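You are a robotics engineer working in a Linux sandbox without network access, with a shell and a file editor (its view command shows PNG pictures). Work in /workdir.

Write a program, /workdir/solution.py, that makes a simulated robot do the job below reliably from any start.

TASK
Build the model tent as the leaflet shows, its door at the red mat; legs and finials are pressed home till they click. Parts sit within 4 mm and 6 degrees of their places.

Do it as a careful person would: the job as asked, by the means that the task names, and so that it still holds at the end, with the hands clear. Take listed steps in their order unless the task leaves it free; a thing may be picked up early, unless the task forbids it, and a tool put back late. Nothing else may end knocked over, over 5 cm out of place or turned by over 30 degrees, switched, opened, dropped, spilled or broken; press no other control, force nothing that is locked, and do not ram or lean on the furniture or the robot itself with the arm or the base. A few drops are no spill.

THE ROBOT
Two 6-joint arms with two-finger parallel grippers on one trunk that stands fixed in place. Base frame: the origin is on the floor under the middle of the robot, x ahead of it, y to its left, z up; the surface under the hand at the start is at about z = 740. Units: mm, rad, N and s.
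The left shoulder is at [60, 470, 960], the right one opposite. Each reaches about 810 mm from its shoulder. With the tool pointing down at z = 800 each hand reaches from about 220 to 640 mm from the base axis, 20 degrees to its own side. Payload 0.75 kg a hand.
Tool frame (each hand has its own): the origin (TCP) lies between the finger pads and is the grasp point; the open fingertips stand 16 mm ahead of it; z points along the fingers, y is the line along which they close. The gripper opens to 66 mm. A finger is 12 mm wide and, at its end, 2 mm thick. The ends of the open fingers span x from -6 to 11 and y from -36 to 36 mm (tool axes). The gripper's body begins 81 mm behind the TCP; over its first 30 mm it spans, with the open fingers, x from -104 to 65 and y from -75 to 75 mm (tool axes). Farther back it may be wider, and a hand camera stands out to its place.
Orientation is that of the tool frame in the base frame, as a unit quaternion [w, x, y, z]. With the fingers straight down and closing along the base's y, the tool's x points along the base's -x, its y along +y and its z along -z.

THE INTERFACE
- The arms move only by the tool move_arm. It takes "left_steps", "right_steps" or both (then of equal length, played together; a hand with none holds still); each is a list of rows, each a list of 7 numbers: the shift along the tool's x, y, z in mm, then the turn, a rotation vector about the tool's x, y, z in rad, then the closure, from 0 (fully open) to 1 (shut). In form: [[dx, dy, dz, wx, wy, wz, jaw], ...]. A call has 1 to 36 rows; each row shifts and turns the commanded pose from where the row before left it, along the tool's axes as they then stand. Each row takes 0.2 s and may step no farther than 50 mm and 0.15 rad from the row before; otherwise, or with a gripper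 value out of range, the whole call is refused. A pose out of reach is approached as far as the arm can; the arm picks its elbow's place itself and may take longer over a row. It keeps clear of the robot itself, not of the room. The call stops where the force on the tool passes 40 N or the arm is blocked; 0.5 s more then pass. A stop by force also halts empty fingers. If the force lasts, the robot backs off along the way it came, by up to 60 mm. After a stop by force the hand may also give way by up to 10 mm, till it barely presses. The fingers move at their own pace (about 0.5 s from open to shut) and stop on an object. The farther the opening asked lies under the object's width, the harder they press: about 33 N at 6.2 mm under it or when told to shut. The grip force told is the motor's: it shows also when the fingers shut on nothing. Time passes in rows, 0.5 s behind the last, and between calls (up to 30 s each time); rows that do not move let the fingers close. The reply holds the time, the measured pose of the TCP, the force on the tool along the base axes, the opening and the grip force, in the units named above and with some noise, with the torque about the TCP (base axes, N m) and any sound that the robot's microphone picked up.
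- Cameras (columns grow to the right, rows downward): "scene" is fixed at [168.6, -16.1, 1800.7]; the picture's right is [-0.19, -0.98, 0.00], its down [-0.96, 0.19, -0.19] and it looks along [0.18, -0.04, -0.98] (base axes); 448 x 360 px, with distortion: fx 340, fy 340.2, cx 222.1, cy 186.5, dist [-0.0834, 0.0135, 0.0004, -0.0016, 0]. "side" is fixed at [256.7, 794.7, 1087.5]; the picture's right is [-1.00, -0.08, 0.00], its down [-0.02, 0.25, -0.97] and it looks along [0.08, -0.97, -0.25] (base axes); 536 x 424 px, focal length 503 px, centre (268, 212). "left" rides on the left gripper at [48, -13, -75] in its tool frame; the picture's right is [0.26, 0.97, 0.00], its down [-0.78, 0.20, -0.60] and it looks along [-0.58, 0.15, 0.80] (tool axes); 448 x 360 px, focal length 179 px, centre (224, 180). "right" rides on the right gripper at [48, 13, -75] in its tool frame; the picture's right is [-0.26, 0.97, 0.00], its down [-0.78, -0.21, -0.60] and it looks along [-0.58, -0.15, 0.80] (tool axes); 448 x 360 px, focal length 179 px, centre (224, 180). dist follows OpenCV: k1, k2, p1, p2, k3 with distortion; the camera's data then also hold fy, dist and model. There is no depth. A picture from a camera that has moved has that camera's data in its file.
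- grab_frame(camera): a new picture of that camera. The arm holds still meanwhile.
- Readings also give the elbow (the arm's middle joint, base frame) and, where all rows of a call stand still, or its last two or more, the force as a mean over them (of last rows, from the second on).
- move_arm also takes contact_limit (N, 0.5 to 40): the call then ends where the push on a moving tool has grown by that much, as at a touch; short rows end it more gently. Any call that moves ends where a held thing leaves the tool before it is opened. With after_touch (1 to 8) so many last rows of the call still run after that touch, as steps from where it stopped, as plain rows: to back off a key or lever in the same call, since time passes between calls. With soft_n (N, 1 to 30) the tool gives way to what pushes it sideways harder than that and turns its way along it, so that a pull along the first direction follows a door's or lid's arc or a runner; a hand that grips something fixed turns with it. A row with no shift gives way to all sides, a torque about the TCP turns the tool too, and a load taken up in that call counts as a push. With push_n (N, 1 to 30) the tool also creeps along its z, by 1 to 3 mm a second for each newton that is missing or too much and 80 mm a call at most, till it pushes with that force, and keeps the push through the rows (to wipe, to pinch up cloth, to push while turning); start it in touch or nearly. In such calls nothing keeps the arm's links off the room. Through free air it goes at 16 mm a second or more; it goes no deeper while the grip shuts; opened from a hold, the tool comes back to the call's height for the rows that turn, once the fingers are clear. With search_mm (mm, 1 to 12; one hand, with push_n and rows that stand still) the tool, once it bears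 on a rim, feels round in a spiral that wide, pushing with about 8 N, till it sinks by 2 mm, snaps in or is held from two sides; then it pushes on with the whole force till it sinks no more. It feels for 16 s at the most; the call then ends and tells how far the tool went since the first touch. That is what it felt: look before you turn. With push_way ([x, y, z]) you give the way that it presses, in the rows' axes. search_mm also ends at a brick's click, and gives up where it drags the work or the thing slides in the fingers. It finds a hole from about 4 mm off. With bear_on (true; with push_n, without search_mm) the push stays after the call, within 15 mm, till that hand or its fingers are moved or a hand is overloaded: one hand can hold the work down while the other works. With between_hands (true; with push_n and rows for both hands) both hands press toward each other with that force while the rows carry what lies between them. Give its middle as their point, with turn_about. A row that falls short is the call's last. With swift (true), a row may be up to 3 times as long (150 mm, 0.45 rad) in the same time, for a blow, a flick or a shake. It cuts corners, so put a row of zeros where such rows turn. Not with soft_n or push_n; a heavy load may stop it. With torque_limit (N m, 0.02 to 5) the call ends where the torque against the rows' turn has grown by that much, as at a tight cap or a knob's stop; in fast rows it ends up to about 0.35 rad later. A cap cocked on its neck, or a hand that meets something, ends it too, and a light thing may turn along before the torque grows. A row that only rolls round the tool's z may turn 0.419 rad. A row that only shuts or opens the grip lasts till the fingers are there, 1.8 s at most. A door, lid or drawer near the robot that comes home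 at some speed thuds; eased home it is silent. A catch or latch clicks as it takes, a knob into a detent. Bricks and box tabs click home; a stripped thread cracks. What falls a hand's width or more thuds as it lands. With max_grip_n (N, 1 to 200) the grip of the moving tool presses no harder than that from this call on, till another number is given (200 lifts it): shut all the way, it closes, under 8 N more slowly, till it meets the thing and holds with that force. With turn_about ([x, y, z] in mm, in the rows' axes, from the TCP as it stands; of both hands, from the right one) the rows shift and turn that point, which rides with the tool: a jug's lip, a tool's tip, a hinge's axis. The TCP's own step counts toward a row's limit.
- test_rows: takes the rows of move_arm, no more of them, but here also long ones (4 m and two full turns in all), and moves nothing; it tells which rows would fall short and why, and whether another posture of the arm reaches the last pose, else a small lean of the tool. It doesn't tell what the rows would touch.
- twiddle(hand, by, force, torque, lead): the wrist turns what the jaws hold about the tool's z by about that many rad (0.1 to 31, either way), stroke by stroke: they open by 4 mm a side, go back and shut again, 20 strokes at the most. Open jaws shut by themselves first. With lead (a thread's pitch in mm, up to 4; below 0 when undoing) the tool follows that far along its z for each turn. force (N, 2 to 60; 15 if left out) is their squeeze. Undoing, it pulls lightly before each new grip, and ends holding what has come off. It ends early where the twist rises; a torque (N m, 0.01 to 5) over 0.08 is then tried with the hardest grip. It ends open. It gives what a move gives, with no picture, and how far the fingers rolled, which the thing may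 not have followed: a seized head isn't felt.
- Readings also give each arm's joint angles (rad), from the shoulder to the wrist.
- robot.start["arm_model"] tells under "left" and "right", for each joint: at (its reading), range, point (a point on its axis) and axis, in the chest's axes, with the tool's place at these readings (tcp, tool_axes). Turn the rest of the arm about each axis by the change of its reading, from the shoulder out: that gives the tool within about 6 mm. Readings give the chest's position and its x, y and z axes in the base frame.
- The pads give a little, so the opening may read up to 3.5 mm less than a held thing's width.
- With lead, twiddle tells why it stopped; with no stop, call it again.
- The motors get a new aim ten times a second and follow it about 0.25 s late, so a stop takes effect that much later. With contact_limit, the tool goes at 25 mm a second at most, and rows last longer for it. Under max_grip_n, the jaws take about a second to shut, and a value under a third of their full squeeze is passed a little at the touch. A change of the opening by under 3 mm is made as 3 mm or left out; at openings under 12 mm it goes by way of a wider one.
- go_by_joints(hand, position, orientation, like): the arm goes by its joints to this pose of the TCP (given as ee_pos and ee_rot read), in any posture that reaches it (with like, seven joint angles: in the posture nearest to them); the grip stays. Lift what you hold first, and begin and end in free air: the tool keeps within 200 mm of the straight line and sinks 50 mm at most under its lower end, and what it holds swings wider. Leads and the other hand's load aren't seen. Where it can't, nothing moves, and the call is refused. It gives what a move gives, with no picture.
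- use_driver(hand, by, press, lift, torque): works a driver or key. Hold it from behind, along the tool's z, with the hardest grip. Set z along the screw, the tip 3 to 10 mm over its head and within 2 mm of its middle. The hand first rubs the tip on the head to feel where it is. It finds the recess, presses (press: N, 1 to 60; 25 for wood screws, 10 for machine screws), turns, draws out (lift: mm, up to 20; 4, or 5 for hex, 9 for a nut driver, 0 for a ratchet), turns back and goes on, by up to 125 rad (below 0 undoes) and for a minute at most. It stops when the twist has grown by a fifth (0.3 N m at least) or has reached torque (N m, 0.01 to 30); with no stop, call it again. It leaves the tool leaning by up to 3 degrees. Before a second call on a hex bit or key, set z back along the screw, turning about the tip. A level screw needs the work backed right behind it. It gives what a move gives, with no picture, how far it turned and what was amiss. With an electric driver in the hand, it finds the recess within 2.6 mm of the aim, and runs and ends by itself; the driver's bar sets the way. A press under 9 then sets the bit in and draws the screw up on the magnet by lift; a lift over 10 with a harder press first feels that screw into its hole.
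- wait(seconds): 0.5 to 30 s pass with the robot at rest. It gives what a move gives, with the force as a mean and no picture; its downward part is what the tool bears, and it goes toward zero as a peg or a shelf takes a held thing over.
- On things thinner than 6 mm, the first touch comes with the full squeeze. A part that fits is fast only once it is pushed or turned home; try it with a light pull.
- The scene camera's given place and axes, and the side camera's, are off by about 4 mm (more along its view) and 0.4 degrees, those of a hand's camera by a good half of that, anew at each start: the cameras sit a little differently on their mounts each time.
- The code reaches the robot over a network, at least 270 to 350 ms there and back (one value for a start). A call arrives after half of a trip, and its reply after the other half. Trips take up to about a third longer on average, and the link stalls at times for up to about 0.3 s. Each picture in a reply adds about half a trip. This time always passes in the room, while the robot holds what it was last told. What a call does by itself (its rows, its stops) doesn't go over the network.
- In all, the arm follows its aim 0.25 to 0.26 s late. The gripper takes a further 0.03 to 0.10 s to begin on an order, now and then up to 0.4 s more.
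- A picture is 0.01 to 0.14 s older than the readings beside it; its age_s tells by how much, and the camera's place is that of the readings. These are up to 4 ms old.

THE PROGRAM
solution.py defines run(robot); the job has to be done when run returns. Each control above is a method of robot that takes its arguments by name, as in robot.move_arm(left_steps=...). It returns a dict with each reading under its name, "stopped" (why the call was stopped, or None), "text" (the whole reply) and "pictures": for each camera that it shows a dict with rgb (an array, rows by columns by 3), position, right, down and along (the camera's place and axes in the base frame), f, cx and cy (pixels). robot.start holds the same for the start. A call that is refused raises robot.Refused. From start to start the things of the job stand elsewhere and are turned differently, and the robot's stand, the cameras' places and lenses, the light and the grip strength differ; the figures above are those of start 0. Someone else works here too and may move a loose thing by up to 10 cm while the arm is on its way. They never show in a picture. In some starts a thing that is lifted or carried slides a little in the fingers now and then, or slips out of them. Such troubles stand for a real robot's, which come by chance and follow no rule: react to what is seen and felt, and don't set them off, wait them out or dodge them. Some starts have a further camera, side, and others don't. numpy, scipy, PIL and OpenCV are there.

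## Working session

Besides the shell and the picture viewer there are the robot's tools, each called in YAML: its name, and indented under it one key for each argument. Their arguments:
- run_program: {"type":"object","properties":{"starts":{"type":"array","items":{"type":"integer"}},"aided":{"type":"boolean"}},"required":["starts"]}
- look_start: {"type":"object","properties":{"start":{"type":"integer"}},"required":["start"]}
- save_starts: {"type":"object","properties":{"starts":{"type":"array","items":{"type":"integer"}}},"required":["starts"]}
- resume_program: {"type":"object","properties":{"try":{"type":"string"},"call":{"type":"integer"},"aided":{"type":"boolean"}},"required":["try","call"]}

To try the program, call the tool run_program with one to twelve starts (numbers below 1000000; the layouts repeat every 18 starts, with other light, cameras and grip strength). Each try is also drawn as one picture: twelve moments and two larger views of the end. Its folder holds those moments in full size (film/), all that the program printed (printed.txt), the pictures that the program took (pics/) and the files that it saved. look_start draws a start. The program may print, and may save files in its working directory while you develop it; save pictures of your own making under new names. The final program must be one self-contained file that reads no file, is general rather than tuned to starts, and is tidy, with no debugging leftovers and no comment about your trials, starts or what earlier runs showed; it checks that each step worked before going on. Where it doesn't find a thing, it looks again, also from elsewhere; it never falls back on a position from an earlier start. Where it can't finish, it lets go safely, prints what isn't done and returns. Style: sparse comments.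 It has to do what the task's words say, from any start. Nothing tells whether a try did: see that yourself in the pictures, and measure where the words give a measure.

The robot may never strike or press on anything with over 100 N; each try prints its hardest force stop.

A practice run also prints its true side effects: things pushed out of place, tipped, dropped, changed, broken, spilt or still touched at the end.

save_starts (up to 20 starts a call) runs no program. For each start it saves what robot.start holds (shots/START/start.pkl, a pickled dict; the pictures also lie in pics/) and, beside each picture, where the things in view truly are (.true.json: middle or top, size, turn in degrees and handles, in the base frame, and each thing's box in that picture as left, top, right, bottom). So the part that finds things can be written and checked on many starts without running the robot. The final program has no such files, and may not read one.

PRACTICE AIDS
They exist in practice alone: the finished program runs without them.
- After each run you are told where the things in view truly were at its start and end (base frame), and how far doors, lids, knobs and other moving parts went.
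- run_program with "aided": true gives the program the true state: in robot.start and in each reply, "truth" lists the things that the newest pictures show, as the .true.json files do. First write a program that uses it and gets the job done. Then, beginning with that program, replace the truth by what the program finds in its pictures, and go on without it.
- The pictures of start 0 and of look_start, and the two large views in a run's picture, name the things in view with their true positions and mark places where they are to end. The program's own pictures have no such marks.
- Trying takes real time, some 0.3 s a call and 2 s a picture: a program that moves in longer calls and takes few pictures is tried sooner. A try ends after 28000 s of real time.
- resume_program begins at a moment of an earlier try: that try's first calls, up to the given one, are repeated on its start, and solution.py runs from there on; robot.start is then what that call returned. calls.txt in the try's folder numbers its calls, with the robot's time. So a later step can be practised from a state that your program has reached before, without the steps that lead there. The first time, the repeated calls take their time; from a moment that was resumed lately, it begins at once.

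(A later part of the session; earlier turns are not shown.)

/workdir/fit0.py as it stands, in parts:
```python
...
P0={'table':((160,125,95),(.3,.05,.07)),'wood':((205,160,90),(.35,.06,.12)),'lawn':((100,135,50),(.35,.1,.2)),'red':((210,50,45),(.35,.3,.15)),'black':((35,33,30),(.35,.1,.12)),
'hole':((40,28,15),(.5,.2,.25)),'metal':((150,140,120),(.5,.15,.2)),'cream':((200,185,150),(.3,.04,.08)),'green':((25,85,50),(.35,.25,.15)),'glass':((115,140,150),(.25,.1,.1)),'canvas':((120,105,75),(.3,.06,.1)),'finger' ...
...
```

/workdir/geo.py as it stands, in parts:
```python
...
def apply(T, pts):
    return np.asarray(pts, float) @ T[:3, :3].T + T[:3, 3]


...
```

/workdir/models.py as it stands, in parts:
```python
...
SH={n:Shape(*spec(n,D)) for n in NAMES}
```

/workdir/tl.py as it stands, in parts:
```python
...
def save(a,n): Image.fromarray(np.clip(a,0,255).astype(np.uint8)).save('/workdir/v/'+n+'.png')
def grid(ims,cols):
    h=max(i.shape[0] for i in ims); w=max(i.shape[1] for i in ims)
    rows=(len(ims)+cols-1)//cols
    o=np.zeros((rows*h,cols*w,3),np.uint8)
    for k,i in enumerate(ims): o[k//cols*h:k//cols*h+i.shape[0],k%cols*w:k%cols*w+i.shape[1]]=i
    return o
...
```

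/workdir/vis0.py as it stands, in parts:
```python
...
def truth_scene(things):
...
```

```bash
cd /workdir; cat vis0.py fit0.py; cat dims.json
```

```text
from models import *
from scipy import ndimage as ndi
from scipy.spatial import cKDTree
class View:
    def __init__(s,pic):
        rgb=pic['rgb']; s.f=pic['f']; s.c=np.array([pic['cx'],pic['cy']])
        if 'dist' in pic:
            K=np.array([[pic['f'],0,pic['cx']],[0,pic.get('fy',pic['f']),pic['cy']],[0,0,1]]);K2=K.copy();K2[1,1]=s.f
            rgb=cv2.undistort(rgb,K,np.array(pic['dist'],float),None,K2)
        s.c=s.c-.5
        s.rgb=rgb; s.size=np.array(rgb.shape[1::-1]); s.img=rgb.astype(np.float32)
        U,_,V=np.linalg.svd(np.array([pic['right'],pic['down'],pic['along']],float).T)
        s.T=pose(pic['position'],U@V)
    def pix(s,X): return s.c+s.f*X[...,:2]/np.maximum(X[...,2:],1.0)
    def cast(s,scene,u):
        d=np.c_[(u-s.c)/s.f,np.ones(len(u))]; depth=np.full(len(u),1e9); mat=np.zeros(len(u),int); face=np.full(len(u),-1); who=np.full(len(u),-1)
        dz=d@s.T[2,:3]; t=np.where(dz<-1e-6,(740-s.T[2,3])/np.minimum(dz,-1e-6),1e9)
        P=apply(s.T,d*np.minimum(t,1e5)[:,None]); on=(P[:,0]>200)&(P[:,0]<680)&(abs(P[:,1])<560)
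        mat[on]=M['table']; depth[on]=t[on]+.3
        k=0; Ti=inv(s.T)
        for b,(sh,T) in enumerate(scene):
            A=Ti@T; X=apply(A,sh.pts); U=s.pix(X); lo=np.minimum.reduceat(U,sh.first); hi=np.maximum.reduceat(U,sh.first); far=np.maximum.reduceat(X[:,2],sh.first)
            for i,so in enumerate(sh.solids):
                k+=1
                if far[i]<5 or (hi[i]<0).any() or (lo[i]>s.size).any(): continue
                j=np.flatnonzero((u[:,0]>=lo[i,0])&(u[:,0]<=hi[i,0])&(u[:,1]>=lo[i,1])&(u[:,1]<=hi[i,1]))
                if not len(j): continue
                n=so.planes[:,:3]@A[:3,:3].T; off=so.planes[:,3]-n@A[:3,3]; den=d[j]@n.T; den[den==0]=1e-12; t=-off/den
                tin=np.where(den<0,t,-1e9); f=tin.argmax(1); tin=tin.max(1); hit=(tin<=np.where(den>0,t,1e9).min(1))&(tin<depth[j])&(tin>0)
                j=j[hit]; depth[j]=tin[hit]; mat[j]=M[so.material]; face[j]=k*1000+f[hit]; who[j]=b
        return depth,mat,face,who
    def samples(s,scene,step=3.0,side=1.3,only=None):
        out=[]; Ti=inv(s.T)
        for b,(sh,T) in enumerate(scene):
            if only is not None and b not in only: continue
            A=Ti@T; X=apply(A,sh.pts)[sh.ends]; front=(sh.normals@A[:3,:3].T*X[:,:1]).sum(2)<0
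            U=s.pix(X); L=np.linalg.norm(U[:,1]-U[:,0],axis=1)
            e=np.flatnonzero(((front[:,0]!=front[:,1])|(front.any(1)&sh.crease))&(X[:,:,2].min(1)>3)&(L>.3)&(U.max(1)>0).all(1)&(U.min(1)<s.size).all(1))
            if not len(e): continue
            Lc=np.minimum(L[e],900); cum=np.cumsum(Lc); at=np.arange(step/2,cum[-1],step); k=np.searchsorted(cum,at); t=1-(cum[k]-at)/Lc[k]; e=e[k]
            z0,z1=X[e,0,2],X[e,1,2]; t=t*z0/(t*z0+(1-t)*z1)
            out.append((np.full(len(e),b),e,t,X[e,0]+(X[e,1]-X[e,0])*t[:,None],((U[e,1]-U[e,0])/L[e,None])[:,::-1]*[1,-1]))
        b,e,t,X,n=[np.concatenate(c) for c in zip(*out)]; u=s.pix(X); ok=((u>3)&(u<s.size-4)).all(1)
        b,e,t,X,n,u=[a[ok] for a in (b,e,t,X,n,u)]
        depth,mat,face,who=[a.reshape(3,-1) for a in s.cast(scene,np.vstack([u,u-side*n,u+side*n]))]
        ok=(depth[0]>X[:,2]-.6)&(face[1]!=face[2])&((who[1]==b)|(who[2]==b))
        for k in (1,2): ok&=(who[k]==b)|(depth[k]>X[:,2]-3)
        r=dict(b=b,e=e,t=t,X=X,n=n,u=u,ma=mat[1],mb=mat[2]); r={k:v[ok] for k,v in r.items()}
        i,j=cKDTree(r['u']).query_pairs(step*.7,output_type='ndarray').T; dup=np.zeros(len(r['u']),bool)
        dup[j[(abs(((r['u'][i]-r['u'][j])*r['n'][i]).sum(1))<.5)&(r['e'][i]!=r['e'][j])&(abs((r['n'][i]*r['n'][j]).sum(1))>.97)]]=True
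        return {k:v[~dup] for k,v in r.items()}
    def profiles(s,sm,R):
        t=np.arange(-R-2,R+2.01,.5,dtype=np.float32); tang=sm['n'][:,::-1]*[1,-1]; p=0
        for k in (-1,0,1):
            q=((sm['u']+k*tang)[:,None]+t[None,:,None]*sm['n'][:,None]).astype(np.float32)
            p=p+cv2.remap(s.img,q[...,0],q[...,1],cv2.INTER_LINEAR,borderMode=cv2.BORDER_REPLICATE)/3
        return t,p
def draw(v,sm,k=3,col=None):
    im=cv2.resize(v.rgb,None,fx=k,fy=k,interpolation=cv2.INTER_CUBIC)
    for i,u in enumerate(sm['u']):
        cv2.circle(im,tuple(np.round(((u+.5)*k-.5)*16).astype(int)),14,(0,255,255) if col is None else col[i],-1,cv2.LINE_AA,4)
    return im
def truth_scene(things):
    T={}; sc=[]
    for x in things:
        n={'model base':'base','tent leg':'leg','gable frame':'gable','ridge pole':'pole','striped roof':'roof'}.get(x['name'],x['name'])
        c=x['centre']; a=np.radians(x['yaw'])
        if 'holder' in n: continue
        if n=='finial': P=pose(c,rot([0,0,a])@rot([0,np.radians(x['tilt']),0]))@pose((0,0,-13.5))
        else: P=flat(c[0],c[1],x['foot_top_z'][0],a)
        sc.append([n,P])
    for hn,kinds,da in (('leg holder',('leg',),0),('gable holder',('gable',),np.pi/2),('wall holder',('end wall','door wall','window wall'),0)):
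        L=[P for n,P in sc if n in kinds]
        if L: c=np.mean([P[:3,3] for P in L],0); sc.append([hn,flat(c[0],c[1],740,yaw_of(L[0])+da)])
    return sc
from vis0 import *
import os,pickle
def feat(c):
    l=np.log(np.maximum(c,0)+10.); return np.stack([l.mean(-1),l[...,0]-l[...,1],l[...,1]-l[...,2]],-1)
P0={'table':((160,125,95),(.3,.05,.07)),'wood':((205,160,90),(.35,.06,.12)),'lawn':((100,135,50),(.35,.1,.2)),'red':((210,50,45),(.35,.3,.15)),'black':((35,33,30),(.35,.1,.12)),
'hole':((40,28,15),(.5,.2,.25)),'metal':((150,140,120),(.5,.15,.2)),'cream':((200,185,150),(.3,.04,.08)),'green':((25,85,50),(.35,.25,.15)),'glass':((115,140,150),(.25,.1,.1)),'canvas':((120,105,75),(.3,.06,.1)),'finger':((35,33,30),(.35,.1,.15)),'shine':((240,240,235),(.2,.06,.1)),'any':((120,110,90),(.8,.3,.35))}
MU=np.array([feat(np.array(P0[m][0],float)) for m in MATS]); COV=np.array([np.diag(P0[m][1])**2 for m in MATS])
if os.path.exists('/workdir/pal.pkl'): MU,COV=pickle.load(open('/workdir/pal.pkl','rb'))
WH=np.array([np.linalg.cholesky(np.linalg.inv(c)) for c in COV]); LD=np.log(np.linalg.det(WH))
def balance(v,scene):
    u=np.mgrid[6:v.size[0]:9,6:v.size[1]:9].reshape(2,-1).T.astype(float); _,mat,_,_=v.cast(scene,u)
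    F=feat(cv2.GaussianBlur(v.img,(0,0),.7)); f=F[u[:,1].astype(int),u[:,0].astype(int)]
    k=np.isin(mat,[M[m] for m in('table','wood','lawn','cream')]); r=f[k]-MU[mat[k]]; o=np.median(r,0) if k.sum()>20 else np.zeros(3)
    for i in range(6):
        w=np.exp(-.5*(((r-o)/[.4,.07,.09])**2).sum(1))+1e-9; o=(w[:,None]*r).sum(0)/w.sum() if k.sum()>20 else o
    v.cast_=o; v.F=F-o
    ll=np.stack([LD[i]-3.5*np.log1p((((v.F-MU[i])@WH[i])**2).sum(-1)/4) for i in range(len(MATS))])
    p=np.exp(ll); p[M['finger']]=0; p[M['hole']]*=0; p[M['shine']]*=0; p[M['canvas']]*=.2; p[M['metal']]*=.3; p/=p.sum(0); p[M['finger']]=p[M['hole']]=p[M['black']]; p[M['any']]=0
    v.P=p.astype(np.float32); v.blur={}
def maps(v,sig):
    if sig not in v.blur: v.blur[sig]=np.stack([cv2.GaussianBlur(p,(0,0),sig) for p in v.P])
    return v.blur[sig]
def contrast(v,sm,U,sig):
    P=maps(v,sig); W,H=v.size; Pf=P.ravel(); tot=0
    for s in (-1,1):
        q=np.rint(U+(s*(sig+1)*sm['n']).astype(np.float32)); x=np.clip(q[...,0],0,W-1).astype(np.int32); y=np.clip(q[...,1],0,H-1).astype(np.int32); i=y*W+x
        tot=tot+s*(Pf[i+sm['mb']*W*H]-Pf[i+sm['ma']*W*H])
    return tot
def sub(sm,k): return {a:b[k] for a,b in sm.items()}
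def Jcam(v,X):
    Jp=np.zeros((len(X),2,3)); Jp[:,0,0]=Jp[:,1,1]=v.f/X[:,2]; Jp[:,:,2]=-v.f*X[:,:2]/X[:,2:]**2
    return np.concatenate([Jp,np.cross(X[:,None],Jp)],2)
rng=np.random.default_rng(0)
def coarse(v,sm,J,C,N=1500):
    k=np.flatnonzero(sm['ma']!=sm['mb']); k=rng.permutation(k)[:350]; sm=sub(sm,k); J=J[k]
    w,V=np.linalg.eigh(C); A=V*np.sqrt(np.maximum(w,0)); JA=(J@A).reshape(-1,len(C)).astype(np.float32); m=np.zeros(len(C)); S=np.eye(len(C))
    for sig in (5,5,3,3,2,1,1):
        z=m+rng.standard_normal((N,len(C)))@np.linalg.cholesky(S).T; z[0]=m
        sc=contrast(v,sm,sm['u'].astype(np.float32)+(z.astype(np.float32)@JA.T).reshape(N,-1,2),sig).sum(1)-.5*(z**2).sum(1)
        o=np.argsort(-sc)[:N//40]; m=z[o[:8]].mean(0); S=(z[o]-m).T@(z[o]-m)/len(o)*1.2+1e-4*np.eye(len(C))
    return A@m
def edges(v,sm,R,K=3):
    t,p=v.profiles(sm,R); g=np.linalg.norm(p[:,3:-1]-p[:,1:-3],axis=2); f=feat(p)-v.cast_
    g=np.linalg.norm(p[:,5:-3]-p[:,3:-5],axis=2); gm=np.linalg.norm(p[:,4:-4]-p[:,2:-6],axis=2); gp=np.linalg.norm(p[:,6:-2]-p[:,4:-4],axis=2)
    def miss(f,m): return np.where((m==0)[:,None],2,(np.einsum('ntc,ncd->ntd',f-MU[m][:,None],WH[m])**2).sum(2))
    fa,fb=f[:,1:-7],f[:,7:-1]; ma,mb=sm['ma'],sm['mb']
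    d=miss(fa,ma)+miss(fb,mb); dr=miss(fa,mb)+miss(fb,ma)
    w=g**2/(g**2+12**2)*(1/(1+(d/14)**2))*np.where((ma==mb)[:,None],.4,1/(1+np.exp(np.clip((d-dr)/2,-20,20))))*((g>=gm)&(g>gp))
    off=t[4:-4]+.25*(gp-gm)/np.maximum(2*g-gm-gp,1e-6)
    k=np.argsort(-w,1)[:,:K]
    return np.take_along_axis(off,k,1),np.take_along_axis(w,k,1)
def assoc(off,w,pred,sig):
    r=w*np.exp(-.5*((off-pred[:,None])/sig)**2); s=r.sum(1); return (r*off).sum(1)/(s+1e-12),s/(s+.15)
def fine(v,scene,use,C,T0,sched=((5,2.5),(4,1.5),(3,1),(2.5,.7))):
    for R,sig in sched:
        sm=v.samples(scene,only=use); off,w=edges(v,sm,R); J=-(sm['n'][:,None]@Jcam(v,sm['X']))[:,0]
        e=inv(T0)@v.T; d0=np.r_[e[:3,3],rotvec(e[:3,:3])]; d=np.zeros(6); Ci=np.linalg.inv(C)
        for i in range(5):
            y,a=assoc(off,w,J@d,sig); W=a/sig**2/4
            d=np.linalg.solve(J.T@(J*W[:,None])+Ci,J.T@(W*y)-Ci@d0)
        v.T=v.T@pose(d[:3],rot(d[3:]))
    sm['y']=y; sm['a']=a; sm['r']=y-J@d
    return sm
{"bz0": 3.268079240090422, "qz0": 0.3997178058775434, "hz0": 0.5514074448187858, "kz": 0.1693558781747958, "oz0": 0.5378373376105624, "ri0": 2.2511788296232362, "rH0": 23.366637839937184, "bH": 15.129850422572721, "bL": 120, "bW": 90, "lL": 116.11162841141628, "lW": 85.92532212432116, "mL": 26.14292870000791, "m0": 67.6230214072356, "m1": 85.19025011931873, "sx": 90, "sy": 60, "sr": 10.404735127198515, "sH": 35.042881041837205, "shr": 6.5, "ri": 3.940254268556074, "ro": 5.82191899308416, "rH": 28.28221374625917, "rL": 76.04757152271142, "rW": 45.93989411301255, "gr": 6, "gS": 86.24933116720018, "gsr": 4.141103944837844, "gs1": 97.0856244012893, "gtr": 2.7728300027107657, "gH": 100, "hL": 85, "hW": 18, "hH": 9.952333403522804, "hp": 42, "hcr": 10.976366744693575, "hcH": 25.895814248350163, "wH": 82, "wL":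 78, "wS": 48, "wt": 2, "ww": 13.467516569077665, "w0": 36.22341164785464, "w1": 64.34067887634787, "wp": 46.91932177888787, "dp": 51.715809007650506, "dw": 15.241346559456169, "d0": 34.15923823079671, "d1": 66.12890165982542, "dx": 25.11669034349101, "dz": 66.00756401922837, "dt": 74.15831227539732, "dxx": 18.86542168646671, "dzz": 55.01262523924351, "kL": 70, "kW": 72, "kH": 9.747357438541846, "kp": 38, "krL": 40.0826646483709, "kri": 3.0687660555722402, "kro": 7.352179295152403, "krH": 23.73280040762282, "vy": 60, "vr": 8.95175485190716, "vH": 16.739649742434022, "vhr": 4.6, "ar": 7.944892864043743, "a0": 30.120291147676035, "a1": 49.591997333069635, "pr": 2.470783326727682, "pH": 77, "f0": 16.340523658650785, "f1": 40.61877282260957, "fr": 1.83091409993783, "c0": 3.8549626567058004, "qL": 80, "qW": 42, "qH": 9.787208226004152, "qx": 25.5, "oL": 101, "oW": 8, "oH": 12, "ohr": 3.2763833137322576, "ox": 90, "fL": 108, "fw": 12.859110119495911, "fH": 60.52861389277034, "fW": 82.83941061579209, "fE": 14.587917172099397, "ft": 2, "nL": 34.585697936181425, "nW": 11.975363121130178, "nH": 76, "fhr": 3.7055262821898833, "fx": 90, "sp": 24.020913558096012, "sw": 12.093436758449338, "ir": 7.732942857562249, "i1": 13.259105574004884, "ib": 8.5, "ic": 18.35435004162919, "iH": 27, "t0": 0.867734532700545, "t1": 10.963149218512967, "tz": 10.114616607356643, "tt": 1.4354569709794205, "b0": -24.535019535693834, "b1": 25.90126033262761, "bz": -64.25008678586892, "by": 6.720502873651465, "bY": 33.54468015285499, "kx": 27.915947825473424, "kz0": -42.36216774890522, "kz1": -53.248161858876784, "ky": 14.318447143078647, "kY": 29.557770881122266}
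```

```bash
cd /workdir; cat kin.py lib0.py tl.py cal3.py; cat cal3.txt | tail -60
```

```text
import numpy as np
from scipy.spatial.transform import Rotation as Rot
def ex(v): return Rot.from_rotvec(v).as_matrix()
def fk_model(m,q):
    R=np.eye(3);t=np.zeros(3)
    for i in range(7):
        a=np.array(m['axis'][i],float)
        if not a.any(): continue
        a/=np.linalg.norm(a)
        Ri=ex(a*(q[i]-m['at'][i]));p=np.array(m['point'][i])
        t=t+R@(p-Ri@p);R=R@Ri
    return R@np.array(m['tcp'])+t+[0,0,960],R@np.array(m['tool_axes']).T
SH={'left':np.array([60.,470,960]),'right':np.array([60.,-470,960])}
L1,A1,L2,L3=305.8,0.1962,300.0,199.7
def Rz(a): c,s=np.cos(a),np.sin(a); return np.array([[c,-s,0],[s,c,0],[0,0,1]])
def Ry(a): c,s=np.cos(a),np.sin(a); return np.array([[c,0,s],[0,1,0],[-s,0,c]])
def fk(h,q):
    s=-1 if h=='left' else 1
    R0=Rz(s*q[0]); e=SH[h]+R0@Ry(q[1]+A1)@[0,0,L1]; R3=R0@Ry(q[1]+q[3]); w=e+R3@[0,0,L2]
    R=R3@Rz(s*q[4])@Ry(q[5])@Rz(s*q[6])
    return w+R@[0,0,L3],R
def ik(h,p,R):
    s=-1 if h=='left' else 1
    w=np.array(p)-R[:,2]*L3-SH[h]; r=np.hypot(w[0],w[1]); d=np.linalg.norm(w)
    if d>L1+L2: return None
    a=np.arctan2(w[1],w[0]); up=np.arctan2(r,w[2])-np.arccos((L1**2+d*d-L2**2)/(2*L1*d))
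    fo=np.arctan2(r-L1*np.sin(up),w[2]-L1*np.cos(up))
    M=(Rz(a)@Ry(fo)).T@R
    q5=np.arccos(np.clip(M[2,2],-1,1)); q4=np.arctan2(M[1,2],M[0,2]); q6=np.arctan2(M[2,1],-M[2,0])
    return np.array([s*a,up-A1,0,fo-up+A1,s*q4,q5,s*q6])
import numpy as np, pickle, os, sys, time
from scipy.spatial.transform import Rotation as Rot
import kin
np.set_printoptions(precision=2,suppress=True,linewidth=200)
def q2R(q): return Rot.from_quat([q[1],q[2],q[3],q[0]]).as_matrix()
def R2q(R): x,y,z,w=Rot.from_matrix(R).as_quat(); return [float(w),float(x),float(y),float(z)]
def rv(R): return Rot.from_matrix(R).as_rotvec()
def ex(v): return Rot.from_rotvec(v).as_matrix()
DOWN=np.diag([-1.,1,-1])
def ori(yaw,pitch=0): return ex([0,0,np.radians(yaw)])@ex([0,-np.radians(pitch),0])@DOWN
LO=np.array([-3.05,-1.81,0,.25,-3.05,-1.83,-3.05]);HI=np.array([3.05,1.2,0,3.1,3.05,2.19,3.05])
def ok(h,p,R):
    q=kin.ik(h,p,R)
    return q is not None and (q>=LO).all() and (q<=HI).all()
def azim(h,p): return np.degrees(np.arctan2(p[1]-kin.SH[h][1],p[0]-60))
class Bot:
    def __init__(s,robot):
        s.r=robot; s.last=robot.start; s.log=[]; s.jaw={'left':0.,'right':0.}
        s.cmd={h:s.pose(h) for h in s.jaw}
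        for h in s.jaw: s.cmd[h]=(s.cmd[h][0],DOWN)
    def pose(s,h): return np.array(s.last[h+'_ee_pos'],float),q2R(s.last[h+'_ee_rot'])
    def keep(s,r,tag):
        s.last={**s.last,'pictures':{},**r}; s.log.append((tag,s.last)); return r
    def play(s,h,poses,jaw=None,tag='',still=0,quiet=False,**kw):
        if jaw is not None: s.jaw[h]=jaw
        p0,R0=s.cmd[h]; rows=[]
        for p,R in poses:
            rows.append([*map(float,R0.T@(p-p0)),*map(float,rv(R0.T@R)),s.jaw[h]]); p0,R0=p,R
        rows+=[[0]*6+[s.jaw[h]]]*still
        r=s.keep(s.r.move_arm(**{h+'_steps':rows},**kw),tag)
        s.cmd[h]=(p0,R0); s.last['cmd']=(h,p0,R0)
        p1,R1=s.pose(h)
        if 'is now the measured' in r['text']: s.cmd[h]=(p1,R1)
        extra=[l for l in r['text'].split('\n') if not l.startswith(('left_','right_','time','chest','stops so')) and 'joints allow' not in l]
        if extra or not quiet: print(tag,h,'t',r['time_s'],'to',p0.round(1),'err',(p1-p0).round(1),np.degrees(rv(R1@R0.T)).round(1),'F',r[h+'_contact_force'],'op',r[h+'_opening'],extra)
        if 'out of reach' in r['text']:
            s.keep(s.r.go_by_joints(hand=h,position=list(map(float,p1)),orientation=R2q(R1),like=list(r[h+'_joint angles'])),'sync'); s.cmd[h]=(p1,R1)
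        return r
    def goto(s,h,p,R=None,step=30,joint=False,**kw):
        p0,R0=s.cmd[h]; p=np.array(p,float)
        if R is None: R=R0
        if not ok(h,p,R): print('UNREACHABLE',kw.get('tag'),p); return None
        if joint:
            q0=kin.ik(h,p0,R0); q1=kin.ik(h,p,R)
            for n in range(1,37):
                P=[kin.fk(h,q0+(q1-q0)*i/n) for i in range(n+1)]
                if all(np.linalg.norm(a[0]-b[0])<step and np.linalg.norm(rv(a[1].T@b[1]))<.14 for a,b in zip(P,P[1:])): break
            return s.play(h,P[1:],**kw)
        w=rv(R0.T@R); n=int(max(1,np.ceil(np.linalg.norm(p-p0)/step),np.ceil(np.linalg.norm(w)/0.14)))
        return s.play(h,[(p0+(p-p0)*i/n,R0@ex(w*i/n)) for i in range(1,n+1)],**kw)
    def pic(s,c,tag=''):
        return s.keep(s.r.grab_frame(camera=c),tag)
    def look(s,h,P,yaw,pitch,dist,tag='',ang=14):
        R=ori(yaw,pitch); a=np.radians(ang)
        p=np.array(P)-R@(np.array([48,13 if h=='right' else -13,-75])+dist*np.array([-np.sin(a),0,np.cos(a)]))
        if not ok(h,p,R) or abs(kin.ik(h,p,R)[4])>1.5: print('skip',tag,yaw,pitch); return
        s.goto(h,p,R,tag=tag,quiet=True,joint=True,step=40); s.pic(h,tag)
    def dump(s): pickle.dump(s.log,open('log.pkl','wb'))
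import pickle, json, numpy as np, cv2
from PIL import Image
def start(i): return pickle.load(open(f'/workdir/shots/{i}/start.pkl','rb'))
def up(a,k=2,interp=cv2.INTER_CUBIC): return cv2.resize(a,None,fx=k,fy=k,interpolation=interp)
def save(a,n): Image.fromarray(np.clip(a,0,255).astype(np.uint8)).save('/workdir/v/'+n+'.png')
def grid(ims,cols):
    h=max(i.shape[0] for i in ims); w=max(i.shape[1] for i in ims)
    rows=(len(ims)+cols-1)//cols
    o=np.zeros((rows*h,cols*w,3),np.uint8)
    for k,i in enumerate(ims): o[k//cols*h:k//cols*h+i.shape[0],k%cols*w:k%cols*w+i.shape[1]]=i
    return o
def rd(p): return np.array(Image.open(p).convert('RGB'))
def ray(c,u,v):
    x=(u-c['cx'])/c['f']; y=(v-c['cy'])/c.get('fy',c['f'])
    if 'dist' in c:
        x,y=cv2.undistortPoints(np.array([[[x,y]]],float),np.eye(3),np.array(c['dist'],float))[0,0]
    d=np.array(c['right'])*x+np.array(c['down'])*y+np.array(c['along'])
    return np.array(c['position'],float),d/np.linalg.norm(d)
def tri(rays):
    A=np.zeros((3,3));b=np.zeros(3)
    for o,d in rays:
        M=np.eye(3)-np.outer(d,d);A+=M;b+=M@o
    return np.linalg.solve(A,b)
from cal1 import *
import glob,cal1
out=[]
for i in range(18):
    st=start(i); T={}
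    for f in glob.glob(f'shots/{i}/pics/*.true.json'):
        for x in json.load(open(f))['things']: T[(x['name'],tuple(x['centre']))]=x
    sc0=truth_scene(T.values())
    for h,p in st['pictures'].items():
        v=View(p); T0=v.T.copy(); use=range(len(sc0)); it=dict(id=f'{i}{h}',h=h,pic=p,r=st,sc=sc0)
        hand=h in MOUNT
        S_=lambda: scene_of(it,v) if hand else [(SH[n],P) for n,P in sc0]
        balance(v,S_()); C=np.diag([6,6,6,.05,.05,.05] if hand else [4,4,8,.007,.007,.007])**2
        if hand:
            H=pose(st[h+'_ee_pos'],q2R(st[h+'_ee_rot'])); op=st[h+'_opening']; fs=[(SH['finger+'],H@pose((0,op/2,0))),(SH['finger-'],H@pose((0,-op/2,0)))]
            for R,sig in ((12,6),(8,3),(4,1.5),(3,.7)):
                sm=v.samples(fs); sm=sub(sm,(sm['ma']!=sm['mb'])&(sm['u'][:,1]<300)); sm['ma']=np.where(sm['ma']==1,0,sm['ma']); sm['mb']=np.where(sm['mb']==1,0,sm['mb']); off,w=edges(v,sm,R); J=-(sm['n'][:,None]@Jcam(v,sm['X']))[:,0][:,:3]; d=np.zeros(3)
                for k in range(5): y,a=assoc(off,w,J@d,sig); d=np.linalg.solve(J.T@(J*a[:,None])+np.eye(3)*.01,J.T@(a*y))
                v.T=v.T@pose(d)
            MOUNT[h]=inv(H)@v.T; it['dm']=(inv(T0)@v.T)[:3,3]; it['mount']=MOUNT[h]; it['m0']=inv(H)@T0; v.T=T0.copy()
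        for k in range(2):
            sm=v.samples(S_(),only=use); d=coarse(v,sm,-Jcam(v,sm['X']),C/(1+3*k)); v.T=v.T@pose(d[:3],rot(d[3:])); balance(v,S_())
        sm=fine(v,S_(),use,C,T0); it['T']=v.T; g=gap(T0,v.T)
        print(it['id'],g[:3],np.degrees(g[3:]),sm['a'].mean().round(2),v.cast_,it.get('dm',''),it['m0'][:3,3] if hand else '',it['mount'][:3,3] if hand else '')
        u=np.mgrid[0:v.size[1],0:v.size[0]][::-1].reshape(2,-1).T.astype(float); mat=v.cast(S_(),u)[1].reshape(v.size[::-1]).astype(np.uint8)
        k=np.ones((3,3),np.uint8); pure=cv2.erode(mat,k)==cv2.dilate(mat,k); it['F']=v.F[pure].astype(np.float32)[::2]; it['mat']=mat[pure][::2]; it['a']=sm['a'].mean()
        out.append(it)
pickle.dump(out,open('cal_starts.pkl','wb'))
for h in('left','right'):
    m=np.array([it['mount'][:3,3] for it in out if it['h']==h]); m0=np.array([it['m0'][:3,3] for it in out if it['h']==h]); print(h,m.mean(0),m.std(0),m0.mean(0),m0.std(0),(m-m0).std(0))
3left [-1.16  3.66 -1.46] [-4.11  0.73 -0.11] 0.68 [ 0.09 -0.07 -0.01] [ 2.3   2.28 -1.42] [ 48.03 -12.19 -75.02] [ 47.67  -9.72 -77.52]
3side [-1.93 -0.82 -1.46] [-0.02  0.01  0.16] 0.67 [-0.02  0.01  0.03]   
4scene [-2.24  2.61  1.41] [-0.05  0.29  0.14] 0.66 [-0.06 -0.05 -0.02]   
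4right [1.39 3.83 1.36] [ 0.64 -0.03 -1.14] 0.66 [-0.04 -0.01  0.03] [ 1.19  2.65 -6.45] [ 47.96  12.19 -75.52] [ 49.31  13.79 -82.28]
4left [ 2.77  0.75 -1.2 ] [-0.67  1.48  1.8 ] 0.69 [-0.19 -0.    0.  ] [ 0.1   1.46 -2.91] [ 47.88 -12.09 -75.12] [ 48.44 -12.15 -78.32]
4side [-1.55  3.79  2.25] [ 0.26  0.1  -0.1 ] 0.69 [-0.15 -0.01  0.03]   
5scene [-1.59 -0.89  1.32] [ 0.14  0.11 -0.1 ] 0.67 [-0.15 -0.12 -0.06]   
5right [ 1.07 -2.38  1.91] [ 4.65  1.58 -3.98] 0.71 [ 0.01 -0.1  -0.04] [-0.75 -0.45 -6.02] [ 47.06  12.64 -75.81] [ 51.08  12.93 -80.37]
5left [-2.02  4.13  2.81] [-1.53  0.85  1.99] 0.7 [-0.17 -0.05 -0.02] [ 4.8   1.96 -5.8 ] [ 47.27 -13.59 -75.09] [ 50.33  -9.43 -80.91]
5side [-3.51 -1.85  2.17] [ 0.17 -0.05  0.16] 0.68 [-0.17 -0.02  0.02]   
6scene [-0.3   1.21  5.29] [ 0.23 -0.16 -0.04] 0.56 [-0.11 -0.04  0.01]   
6right [-1.49  2.26  1.63] [-2.26 -0.97 -0.41] 0.67 [-0.07 -0.01  0.05] [ -0.48   0.58 -11.49] [ 47.23  13.34 -75.81] [ 53.53  14.51 -85.38]
6left [ 0.4  -3.97 -0.69] [ 1.3  -1.45  1.38] 0.65 [ 0.08 -0.02  0.03] [-0.67  2.38 -6.45] [ 47.07 -13.34 -75.16] [ 48.76 -14.48 -81.76]
6side [-2.69 -2.02  4.14] [ 0.09 -0.02 -0.08] 0.66 [-0.09 -0.02  0.03]   
7scene [-1.15  1.17 -0.35] [ 0.06  0.23 -0.1 ] 0.52 [-0.23 -0.05 -0.01]   
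7right [-0.84 -1.1   2.03] [1.48 1.9  2.19] 0.65 [-0.01  0.03  0.04] [ 0.76  1.91 -6.5 ] [ 47.33  12.9  -75.47] [ 49.39  14.24 -81.83]
7left [-1.96 -2.17 -0.16] [ 0.78 -0.45  0.24] 0.71 [-0.09 -0.05 -0.01] [-0.24  0.17 -7.57] [ 47.47 -13.39 -75.03] [ 51.63 -14.74 -81.22]
7side [-2.81 -0.13 -1.08] [ 0.04  0.04 -0.14] 0.62 [-0.17  0.01  0.05]   
8scene [-0.16  1.17  1.82] [ 0.03  0.   -0.23] 0.67 [-0.04 -0.03  0.02]   
8right [-1.11  3.43 -2.82] [-1.31 -0.85 -0.09] 0.71 [-0.06 -0.02  0.01] [ 0.18 -0.07 -4.96] [ 48.06  12.45 -75.5 ] [ 50.92  13.39 -79.44]
8left [-3.45  0.58  3.87] [-1.57  0.03 -0.89] 0.69 [-0.1  -0.06  0.01] [ 0.95  3.71 -8.63] [ 48.13 -12.05 -74.94] [ 50.46 -11.69 -84.08]
8side [ 0.35  1.93 -0.7 ] [ 0.02 -0.1   0.27] 0.72 [-0.13 -0.05  0.01]   
9scene [-0.52  0.81 -3.4 ] [ 0.28  0.17 -0.29] 0.57 [-0.23  0.    0.04]   
9right [ 3.85 -5.31 -2.98] [-0.1   0.75  1.38] 0.64 [-0.22 -0.01  0.04] [-1.58  2.38 -2.04] [ 48.06  12.69 -75.53] [ 47.79  11.   -78.59]
9left [ 3.31 -0.99  0.36] [ 0.38  0.92 -1.13] 0.7 [-0.04 -0.06  0.  ] [-2.11  1.54 -4.7 ] [ 47.73 -12.04 -75.34] [ 48.71 -14.48 -80.03]
9side [-0.51 -0.22 -1.55] [-0.15  0.2  -0.03] 0.66 [-0.03 -0.02  0.04]   
10scene [1.3  2.11 0.8 ] [ 0.33 -0.06  0.07] 0.56 [-0.   -0.11 -0.05]   
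10right [ 3.07 -6.12  4.52] [ 1.35  3.72 -0.27] 0.71 [-0.06 -0.05 -0.01] [-0.99  0.36 -5.06] [ 47.18  12.54 -75.55] [ 50.08  12.28 -79.83]
10left [ 0.46 -0.52  0.79] [-0.26  0.47  3.85] 0.69 [ 0.01 -0.03 -0.  ] [ 3.23  2.1  -5.97] [ 48.12 -13.09 -75.02] [ 50.76 -10.46 -81.07]
10side [-0.54  2.29  1.28] [0.06 0.11 0.08] 0.67 [-0.11 -0.03  0.02]   
11scene [-1.71 -0.85  3.4 ] [ 0.21  0.04 -0.04] 0.65 [-0.21  0.    0.03]   
11right [-4.96  3.85  3.37] [ 2.58  0.48 -3.81] 0.68 [ 0.04 -0.05  0.  ] [-1.4   0.17 -8.73] [ 46.96  12.64 -75.95] [ 52.21  12.58 -83.07]
11left [ 2.5  -0.18  2.1 ] [1.49 1.65 4.36] 0.67 [-0.19  0.06  0.05] [ 2.25  0.13 -8.1 ] [ 47.82 -13.49 -75.12] [ 52.97 -12.54 -81.7 ]
11side [ 0.91  0.13 -0.04] [ 0.08  0.1  -0.01] 0.63 [-0.06  0.    0.05]   
12scene [-8.24  2.8  13.11] [ 0.26  0.03 -0.15] 0.63 [-0.16 -0.02  0.04]   
12right [-0.83  3.73 -3.03] [ 0.72 -0.39 -2.96] 0.66 [-0.12 -0.01  0.03] [-0.35 -1.24 -4.06] [ 47.98  11.89 -75.77] [ 51.38  12.43 -78.28]
12left [ 8.18  0.48 -4.5 ] [1.82 0.22 3.17] 0.68 [-0.08 -0.05  0.03] [ 0.52  2.64 -1.88] [ 48.08 -12.14 -75.39] [ 47.24 -11.37 -78.48]
12side [-1.13  2.3   0.57] [0.09 0.02 0.1 ] 0.57 [-0.15 -0.02  0.03]   
13scene [-1.15  0.25 -0.37] [0.17 0.3  0.21] 0.57 [-0.29 -0.03 -0.  ]   
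13right [-3.51  3.63 -3.86] [-1.4  -1.85 -0.02] 0.69 [-0.09 -0.03  0.01] [-0.58 -2.39 -6.65] [ 47.38  13.24 -75.46] [ 53.22  14.19 -79.37]
13left [-4.59 -0.87 -4.64] [-0.13 -1.68 -3.75] 0.71 [-0.11 -0.06 -0.03] [ 1.32  0.14 -5.29] [ 47.4  -13.3  -74.93] [ 50.69 -12.8  -79.26]
13side [ 2.15 -3.82  0.46] [ 0.07 -0.04  0.11] 0.67 [-0.   -0.03  0.02]   
14scene [ 2.39 -0.93  3.12] [ 0.14 -0.02  0.05] 0.56 [-0.16 -0.03  0.01]   
14right [ 2.76 -3.65  0.99] [1.46 1.23 0.45] 0.69 [-0.05 -0.03  0.03] [-0.94  1.69 -3.21] [ 47.98  12.54 -75.45] [ 48.75  11.78 -79.03]
14left [-0.85 -2.77 -0.11] [-0.59  0.38  4.68] 0.69 [-0.1  -0.04 -0.01] [ 1.17  1.17 -5.6 ] [ 47.68 -12.04 -75.14] [ 50.29 -11.53 -80.33]
14side [ 1.08 -0.8   0.51] [ 0.12 -0.26  0.1 ] 0.64 [-0.06 -0.04  0.04]   
15scene [-1.93  0.67 -1.03] [0.45 0.07 0.02] 0.55 [-0.14 -0.04  0.01]   
15right [ 1.97 -4.16  3.04] [2.08 2.06 1.91] 0.6 [ 0.01 -0.01  0.01] [-1.63  2.47 -4.96] [ 48.01  12.99 -75.68] [ 49.36  11.66 -81.13]
15left [-2.31 -1.83 -4.48] [ 1.38 -1.49  0.8 ] 0.69 [-0.04 -0.07 -0.04] [ 1.55 -0.07 -5.47] [ 47.22 -12.19 -74.78] [ 50.83 -11.56 -79.13]
15side [-3.03  1.01 -0.53] [ 0.01 -0.01  0.06] 0.3 [-0.74 -0.13 -0.1 ]   
16scene [-1.11 -1.33  5.67] [ 0.2  -0.35  0.12] 0.54 [-0.18 -0.    0.05]   
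16right [-0.17 -0.79 -1.97] [-2.56 -2.05 -1.27] 0.61 [-0.11 -0.03  0.03] [-2.35 -0.03 -7.69] [ 47.78  12.24 -75.85] [ 52.85  11.17 -82.  ]
16left [ 4.33  5.   -0.38] [-0.26  2.22  1.01] 0.68 [ 0.07 -0.01  0.03] [ 1.22  3.4  -2.5 ] [ 48.43 -12.44 -75.1 ] [ 47.55 -10.96 -79.13]
16side [ 1.8   0.29 -3.22] [ 0.03  0.24 -0.19] 0.7 [-0.14 -0.01  0.05]   
17scene [ 1.31  1.24 -0.42] [ 0.1  -0.27  0.41] 0.57 [-0.22 -0.03  0.02]   
17right [-1.83 -2.26  6.82] [ 2.68  2.16 -0.42] 0.72 [ 0.14 -0.02  0.03] [ -1.9    2.4  -10.27] [ 48.01  12.09 -75.97] [ 52.55  11.33 -85.64]
17left [ 1.69 -3.12 -2.04] [ 2.14 -0.78 -0.72] 0.7 [ 0.02 -0.02  0.01] [-0.41  3.19 -5.95] [ 47.78 -11.84 -75.  ] [ 48.62 -12.48 -81.69]
17side [ 0.86 -5.68 -3.7 ] [-0.15 -0.29  0.02] 0.66 [-0.09 -0.03  0.04]   
left [ 50.02 -12.27 -80.25] [1.69 1.59 1.66] [ 47.77 -12.65 -75.08] [0.35 0.63 0.15] [1.8  1.68 1.72]
right [ 50.66  12.59 -80.78] [2.09 1.21 3.04] [ 47.59  12.53 -75.68] [0.4  0.4  0.17] [2.23 1.07 2.99]
```

View /workdir/start0/pics/000_scene.png

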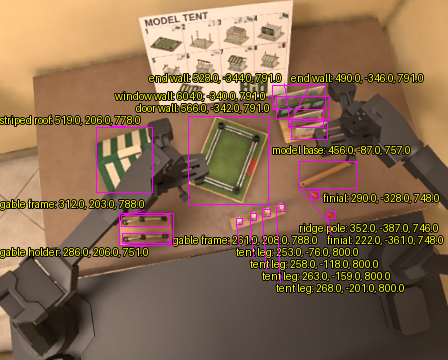

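```bash
cd /workdir; cat cal1.py; ls runs runs/*|head -120; cat solution.py
```

```text
from fit0 import *; from tl import *; from lib0 import q2R
import sys
np.set_printoptions(precision=2,suppress=True,linewidth=200)
th=json.load(open('shots/0/pics/000_scene.true.json'))['things']
MOUNT={h:pose((47.5,13*s,-75.2),np.array([[-.256*s,.9667,0],[-.7752,-.2048*s,-.5977],[-.5778,-.153*s,.8017]]).T) for h,s in(('left',-1),('right',1))}
def items():
    out=[]
    for run,idx in (('006',range(0,43)),('007',range(0,41)),('008',[25]),('009',range(0,9))):
        L=pickle.load(open(f'runs/{run}_start0/log.pkl','rb'))
        for i in idx:
            t,r=L[i]
            for h,p in r['pictures'].items():
                if h in('left','right'):
                    T=[dict(x) for x in th]
                    for x in T:
                        for y in r['truth']:
                            if y['name']==x['name'] and (x['name'] in('model base','ridge pole') or np.linalg.norm(np.subtract(x['centre'],y['centre']))<15): x.update(y)
                    out.append(dict(id=f'{run}_{i}',tag=t,h=h,pic=p,r=r,sc=truth_scene(T)))
    return out
def scene_of(it,v):
    H=v.T@inv(MOUNT[it['h']]); op=it['r'][it['h']+'_opening']
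    return [(SH[n],P) for n,P in it['sc']]+[(SH['finger+'],H@pose((0,op/2,0))),(SH['finger-'],H@pose((0,-op/2,0)))]
if __name__=='__main__':
    I=items(); 
    for it in I:
        v=View(it['pic']); T0=v.T.copy(); sc=scene_of(it,v); use=range(len(it['sc'])); balance(v,sc)
        C=np.diag([6,6,6,.05,.05,.05])**2
        for k in range(2):
            sm=v.samples(scene_of(it,v),only=use); d=coarse(v,sm,-Jcam(v,sm['X']),C/(1+3*k)); v.T=v.T@pose(d[:3],rot(d[3:])); balance(v,scene_of(it,v))
        sm=fine(v,scene_of(it,v),use,C,T0); it['T']=v.T
        g=gap(T0,v.T); print(it['id'],it['tag'],it['h'],g[:3],np.degrees(g[3:]),len(sm['a']),sm['a'].mean().round(2),v.cast_)
        it['im']=draw(v,v.samples(scene_of(it,v)),2)[::-1,::-1]
    pickle.dump(I,open('cal_items.pkl','wb'))
runs:
002_start4
003_start4
004_start4
005_start0
006_start0
007_start0
008_start0
009_start0

runs/002_start4:
pics

runs/003_start4:
calls.txt
film
film.png
pics
printed.txt
solution.py

runs/004_start4:
calls.txt
film
film.png
log.pkl
pics
printed.txt
solution.py

runs/005_start0:
calls.txt
film
film.png
log.pkl
pics
printed.txt
solution.py

runs/006_start0:
calls.txt
film
film.png
log.pkl
pics
printed.txt
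solution.py

runs/007_start0:
calls.txt
film
film.png
log.pkl
pics
printed.txt
solution.py

runs/008_start0:
calls.txt
film
film.png
log.pkl
pics
printed.txt
solution.py

runs/009_start0:
calls.txt
film
film.png
log.pkl
pics
printed.txt
solution.py
import sys; sys.path.insert(0,'/workdir')
from lib0 import *
def run(robot):
    b=Bot(robot)
    b.goto('left',[450,400,1100],ori(0,50),joint=True)
    h='right'
    def rail():
        b.pic(h,'base')
        t=[x for x in b.last['truth'] if x['name']=='model base'][0]; print(t)
        a=np.radians(t['yaw']); return np.array(t['centre'])+ex([0,0,a])@[0,-60,0],t['yaw']
    for z in (900,810,810,810):
        p,yaw=rail(); p[2]=z
        b.goto(h,p,ori(yaw,0),joint=True,jaw=.3,still=3)
    p[2]=767
    b.goto(h,p,step=10,still=2)
    b.pic(h,'base')
    b.goto(h,p,jaw=1,still=3)
    rail()
    for d,a in [((-20,30,0),0),((-10,60,0),-10),((10,80,0),-25),((30,100,0),-50)]:
        b.goto(h,p+d,ori(yaw+a),step=6)
        print(rail()[0]-b.pose(h)[0])
    b.goto(h,b.pose(h)[0],b.pose(h)[1])
    b.play(h,[],jaw=.3,still=3)
    b.goto(h,b.pose(h)[0]+[-30,-30,150])
    b.pic('scene','scene')
    b.dump()
```

```bash
cd /workdir; python -c "
import pickle
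from tl import *
I=pickle.load(open('cal_items.pkl','rb'))
print([(i,it['id'],it['tag']) for i,it in enumerate(I)])
print(I[0].keys())
save(grid([it['pic']['rgb'][::-1,::-1] for it in I[0:36:3]],4),'a')
"
```

```text
[(0, '006_2', 'gable'), (1, '006_4', 'gable'), (2, '006_6', 'gable'), (3, '006_8', 'gable'), (4, '006_10', 'gable'), (5, '006_12', 'gable'), (6, '006_15', 'roof'), (7, '006_17', 'roof'), (8, '006_19', 'roof'), (9, '006_21', 'roof'), (10, '006_23', 'roof'), (11, '006_25', 'roof'), (12, '006_29', 'wall'), (13, '006_31', 'wall'), (14, '006_33', 'wall'), (15, '006_35', 'wall'), (16, '006_37', 'wall'), (17, '006_39', 'wall'), (18, '006_42', 'pole'), (19, '007_3', 'pole'), (20, '007_5', 'pole'), (21, '007_7', 'pole'), (22, '007_9', 'finial'), (23, '007_11', 'finial'), (24, '007_13', 'finial'), (25, '007_16', 'leg'), (26, '007_18', 'leg'), (27, '007_20', 'leg'), (28, '007_22', 'leg'), (29, '007_26', 'base'), (30, '007_28', 'base'), (31, '007_30', 'base'), (32, '007_32', 'base'), (33, '007_34', 'base'), (34, '007_36', 'base'), (35, '007_38', 'base'), (36, '007_40', 'base'), (37, '008_25', 'base'), (38, '009_1', 'base'), (39, '009_3', 'base'), (40, '009_5', 'base'), (41, '009_7', 'base')]
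dict_keys(['id', 'tag', 'h', 'pic', 'r', 'sc', 'T', 'im', 'keys'])
```

View /workdir/v/a.png

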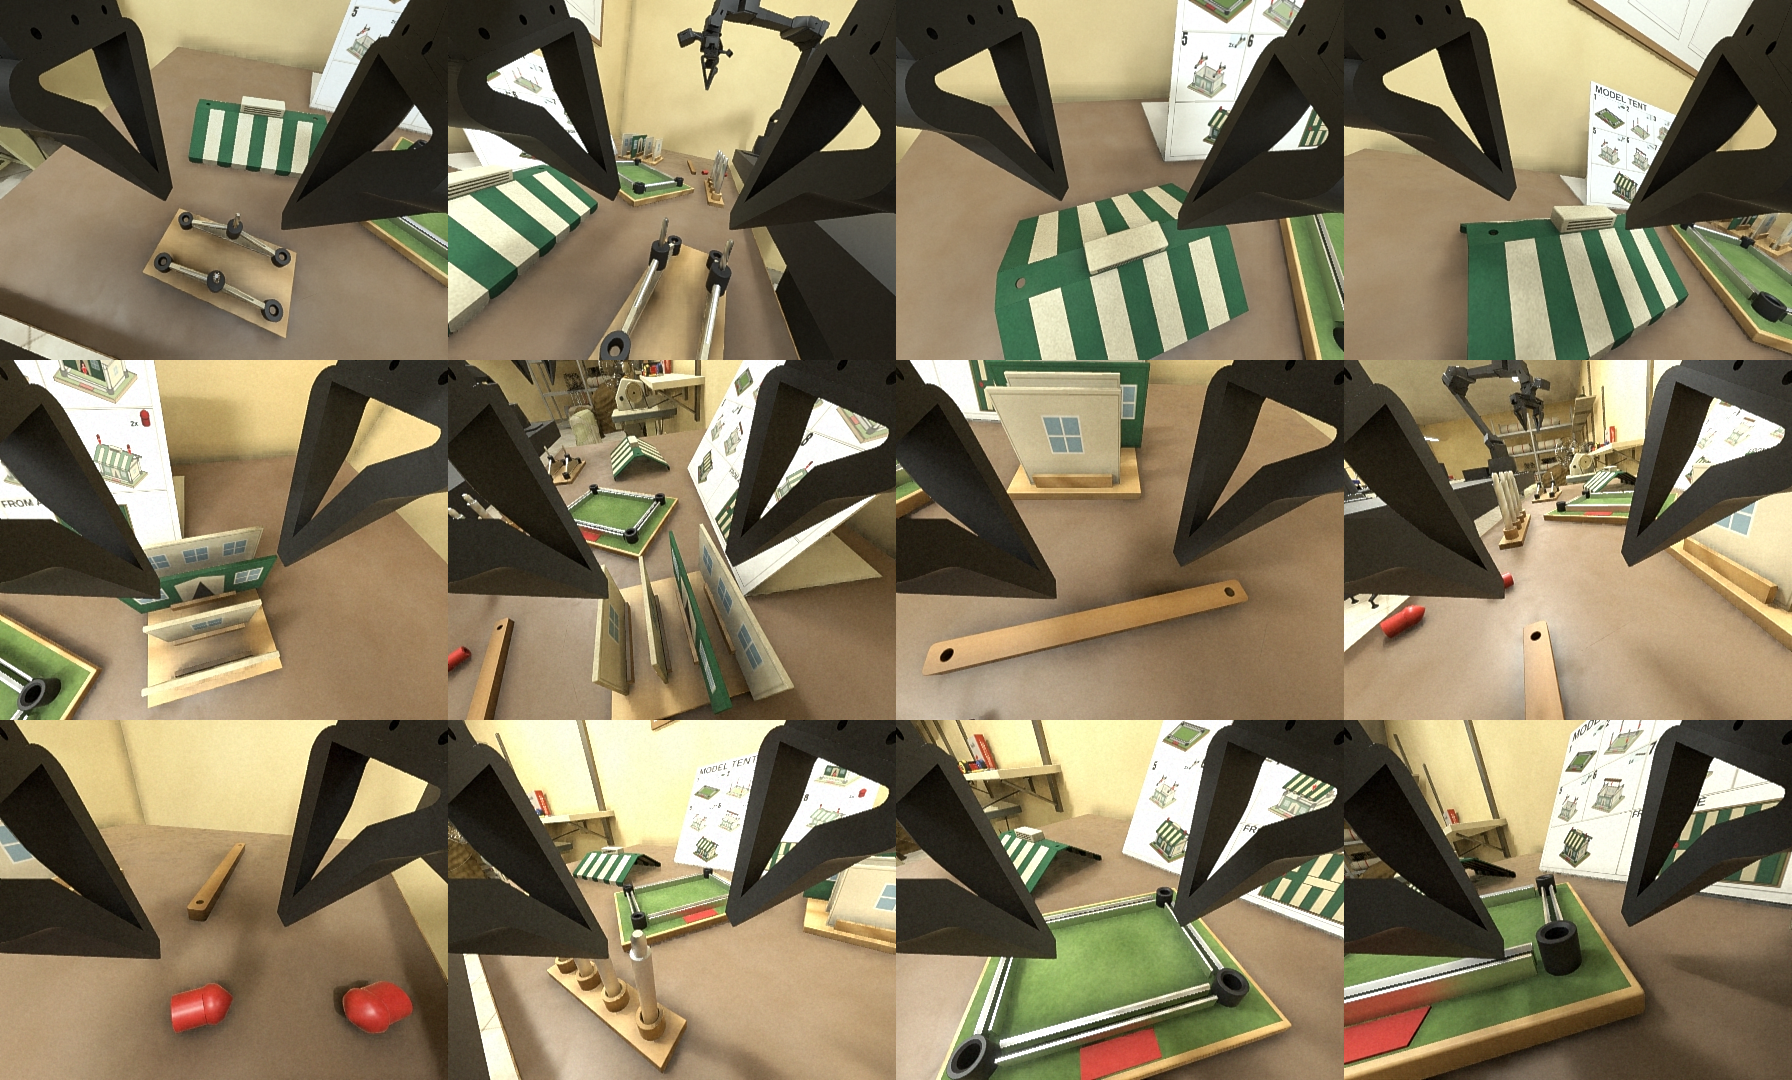

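```bash
cd /workdir; cat > lay.py <<'E'
from vis0 import *; from tl import *
import glob
def layout(i):
    T={}
    for f in glob.glob(f'/workdir/shots/{i}/pics/*.true.json'):
        for x in json.load(open(f))['things']: T[(x['name'],tuple(x['centre']))]=x
    return truth_scene(T.values())
def px(p): return np.c_[(520-p[:,1])*.42,(760-p[:,0])*.42]
def top(sc):
    im=np.full((260,460,3),255,np.uint8)
    a=np.linspace(0,7,200)
    for s in S:
        for r in (590,700): cv2.polylines(im,[px(np.c_[60+r*np.cos(a),470*s+r*np.sin(a)]).astype(np.int32)],False,(200,200,255) if r==590 else (230,230,230))
    for n,P in sorted(sc,key=lambda x:'holder' not in x[0]):
        for so in SH[n].solids:
            c=P0[so.material][0]; cv2.fillConvexPoly(im,cv2.convexHull((px(apply(P,so.pts))*16).astype(np.int32)),c if n not in('leg','end wall','window wall') else (0,0,255),cv2.LINE_AA,4)
    return im
from fit0 import P0
if __name__=='__main__':
    ims=[]
    for i in range(18):
        sc=layout(i); im=top(sc); cv2.putText(im,f'{i} n={len(sc)}',(5,20),0,.6,(0,0,0)); ims.append(cv2.copyMakeBorder(im,1,1,1,1,cv2.BORDER_CONSTANT))
    save(grid(ims,4),'a')
E
rm v/a.png; python lay.py
```

```text
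(no output)
```

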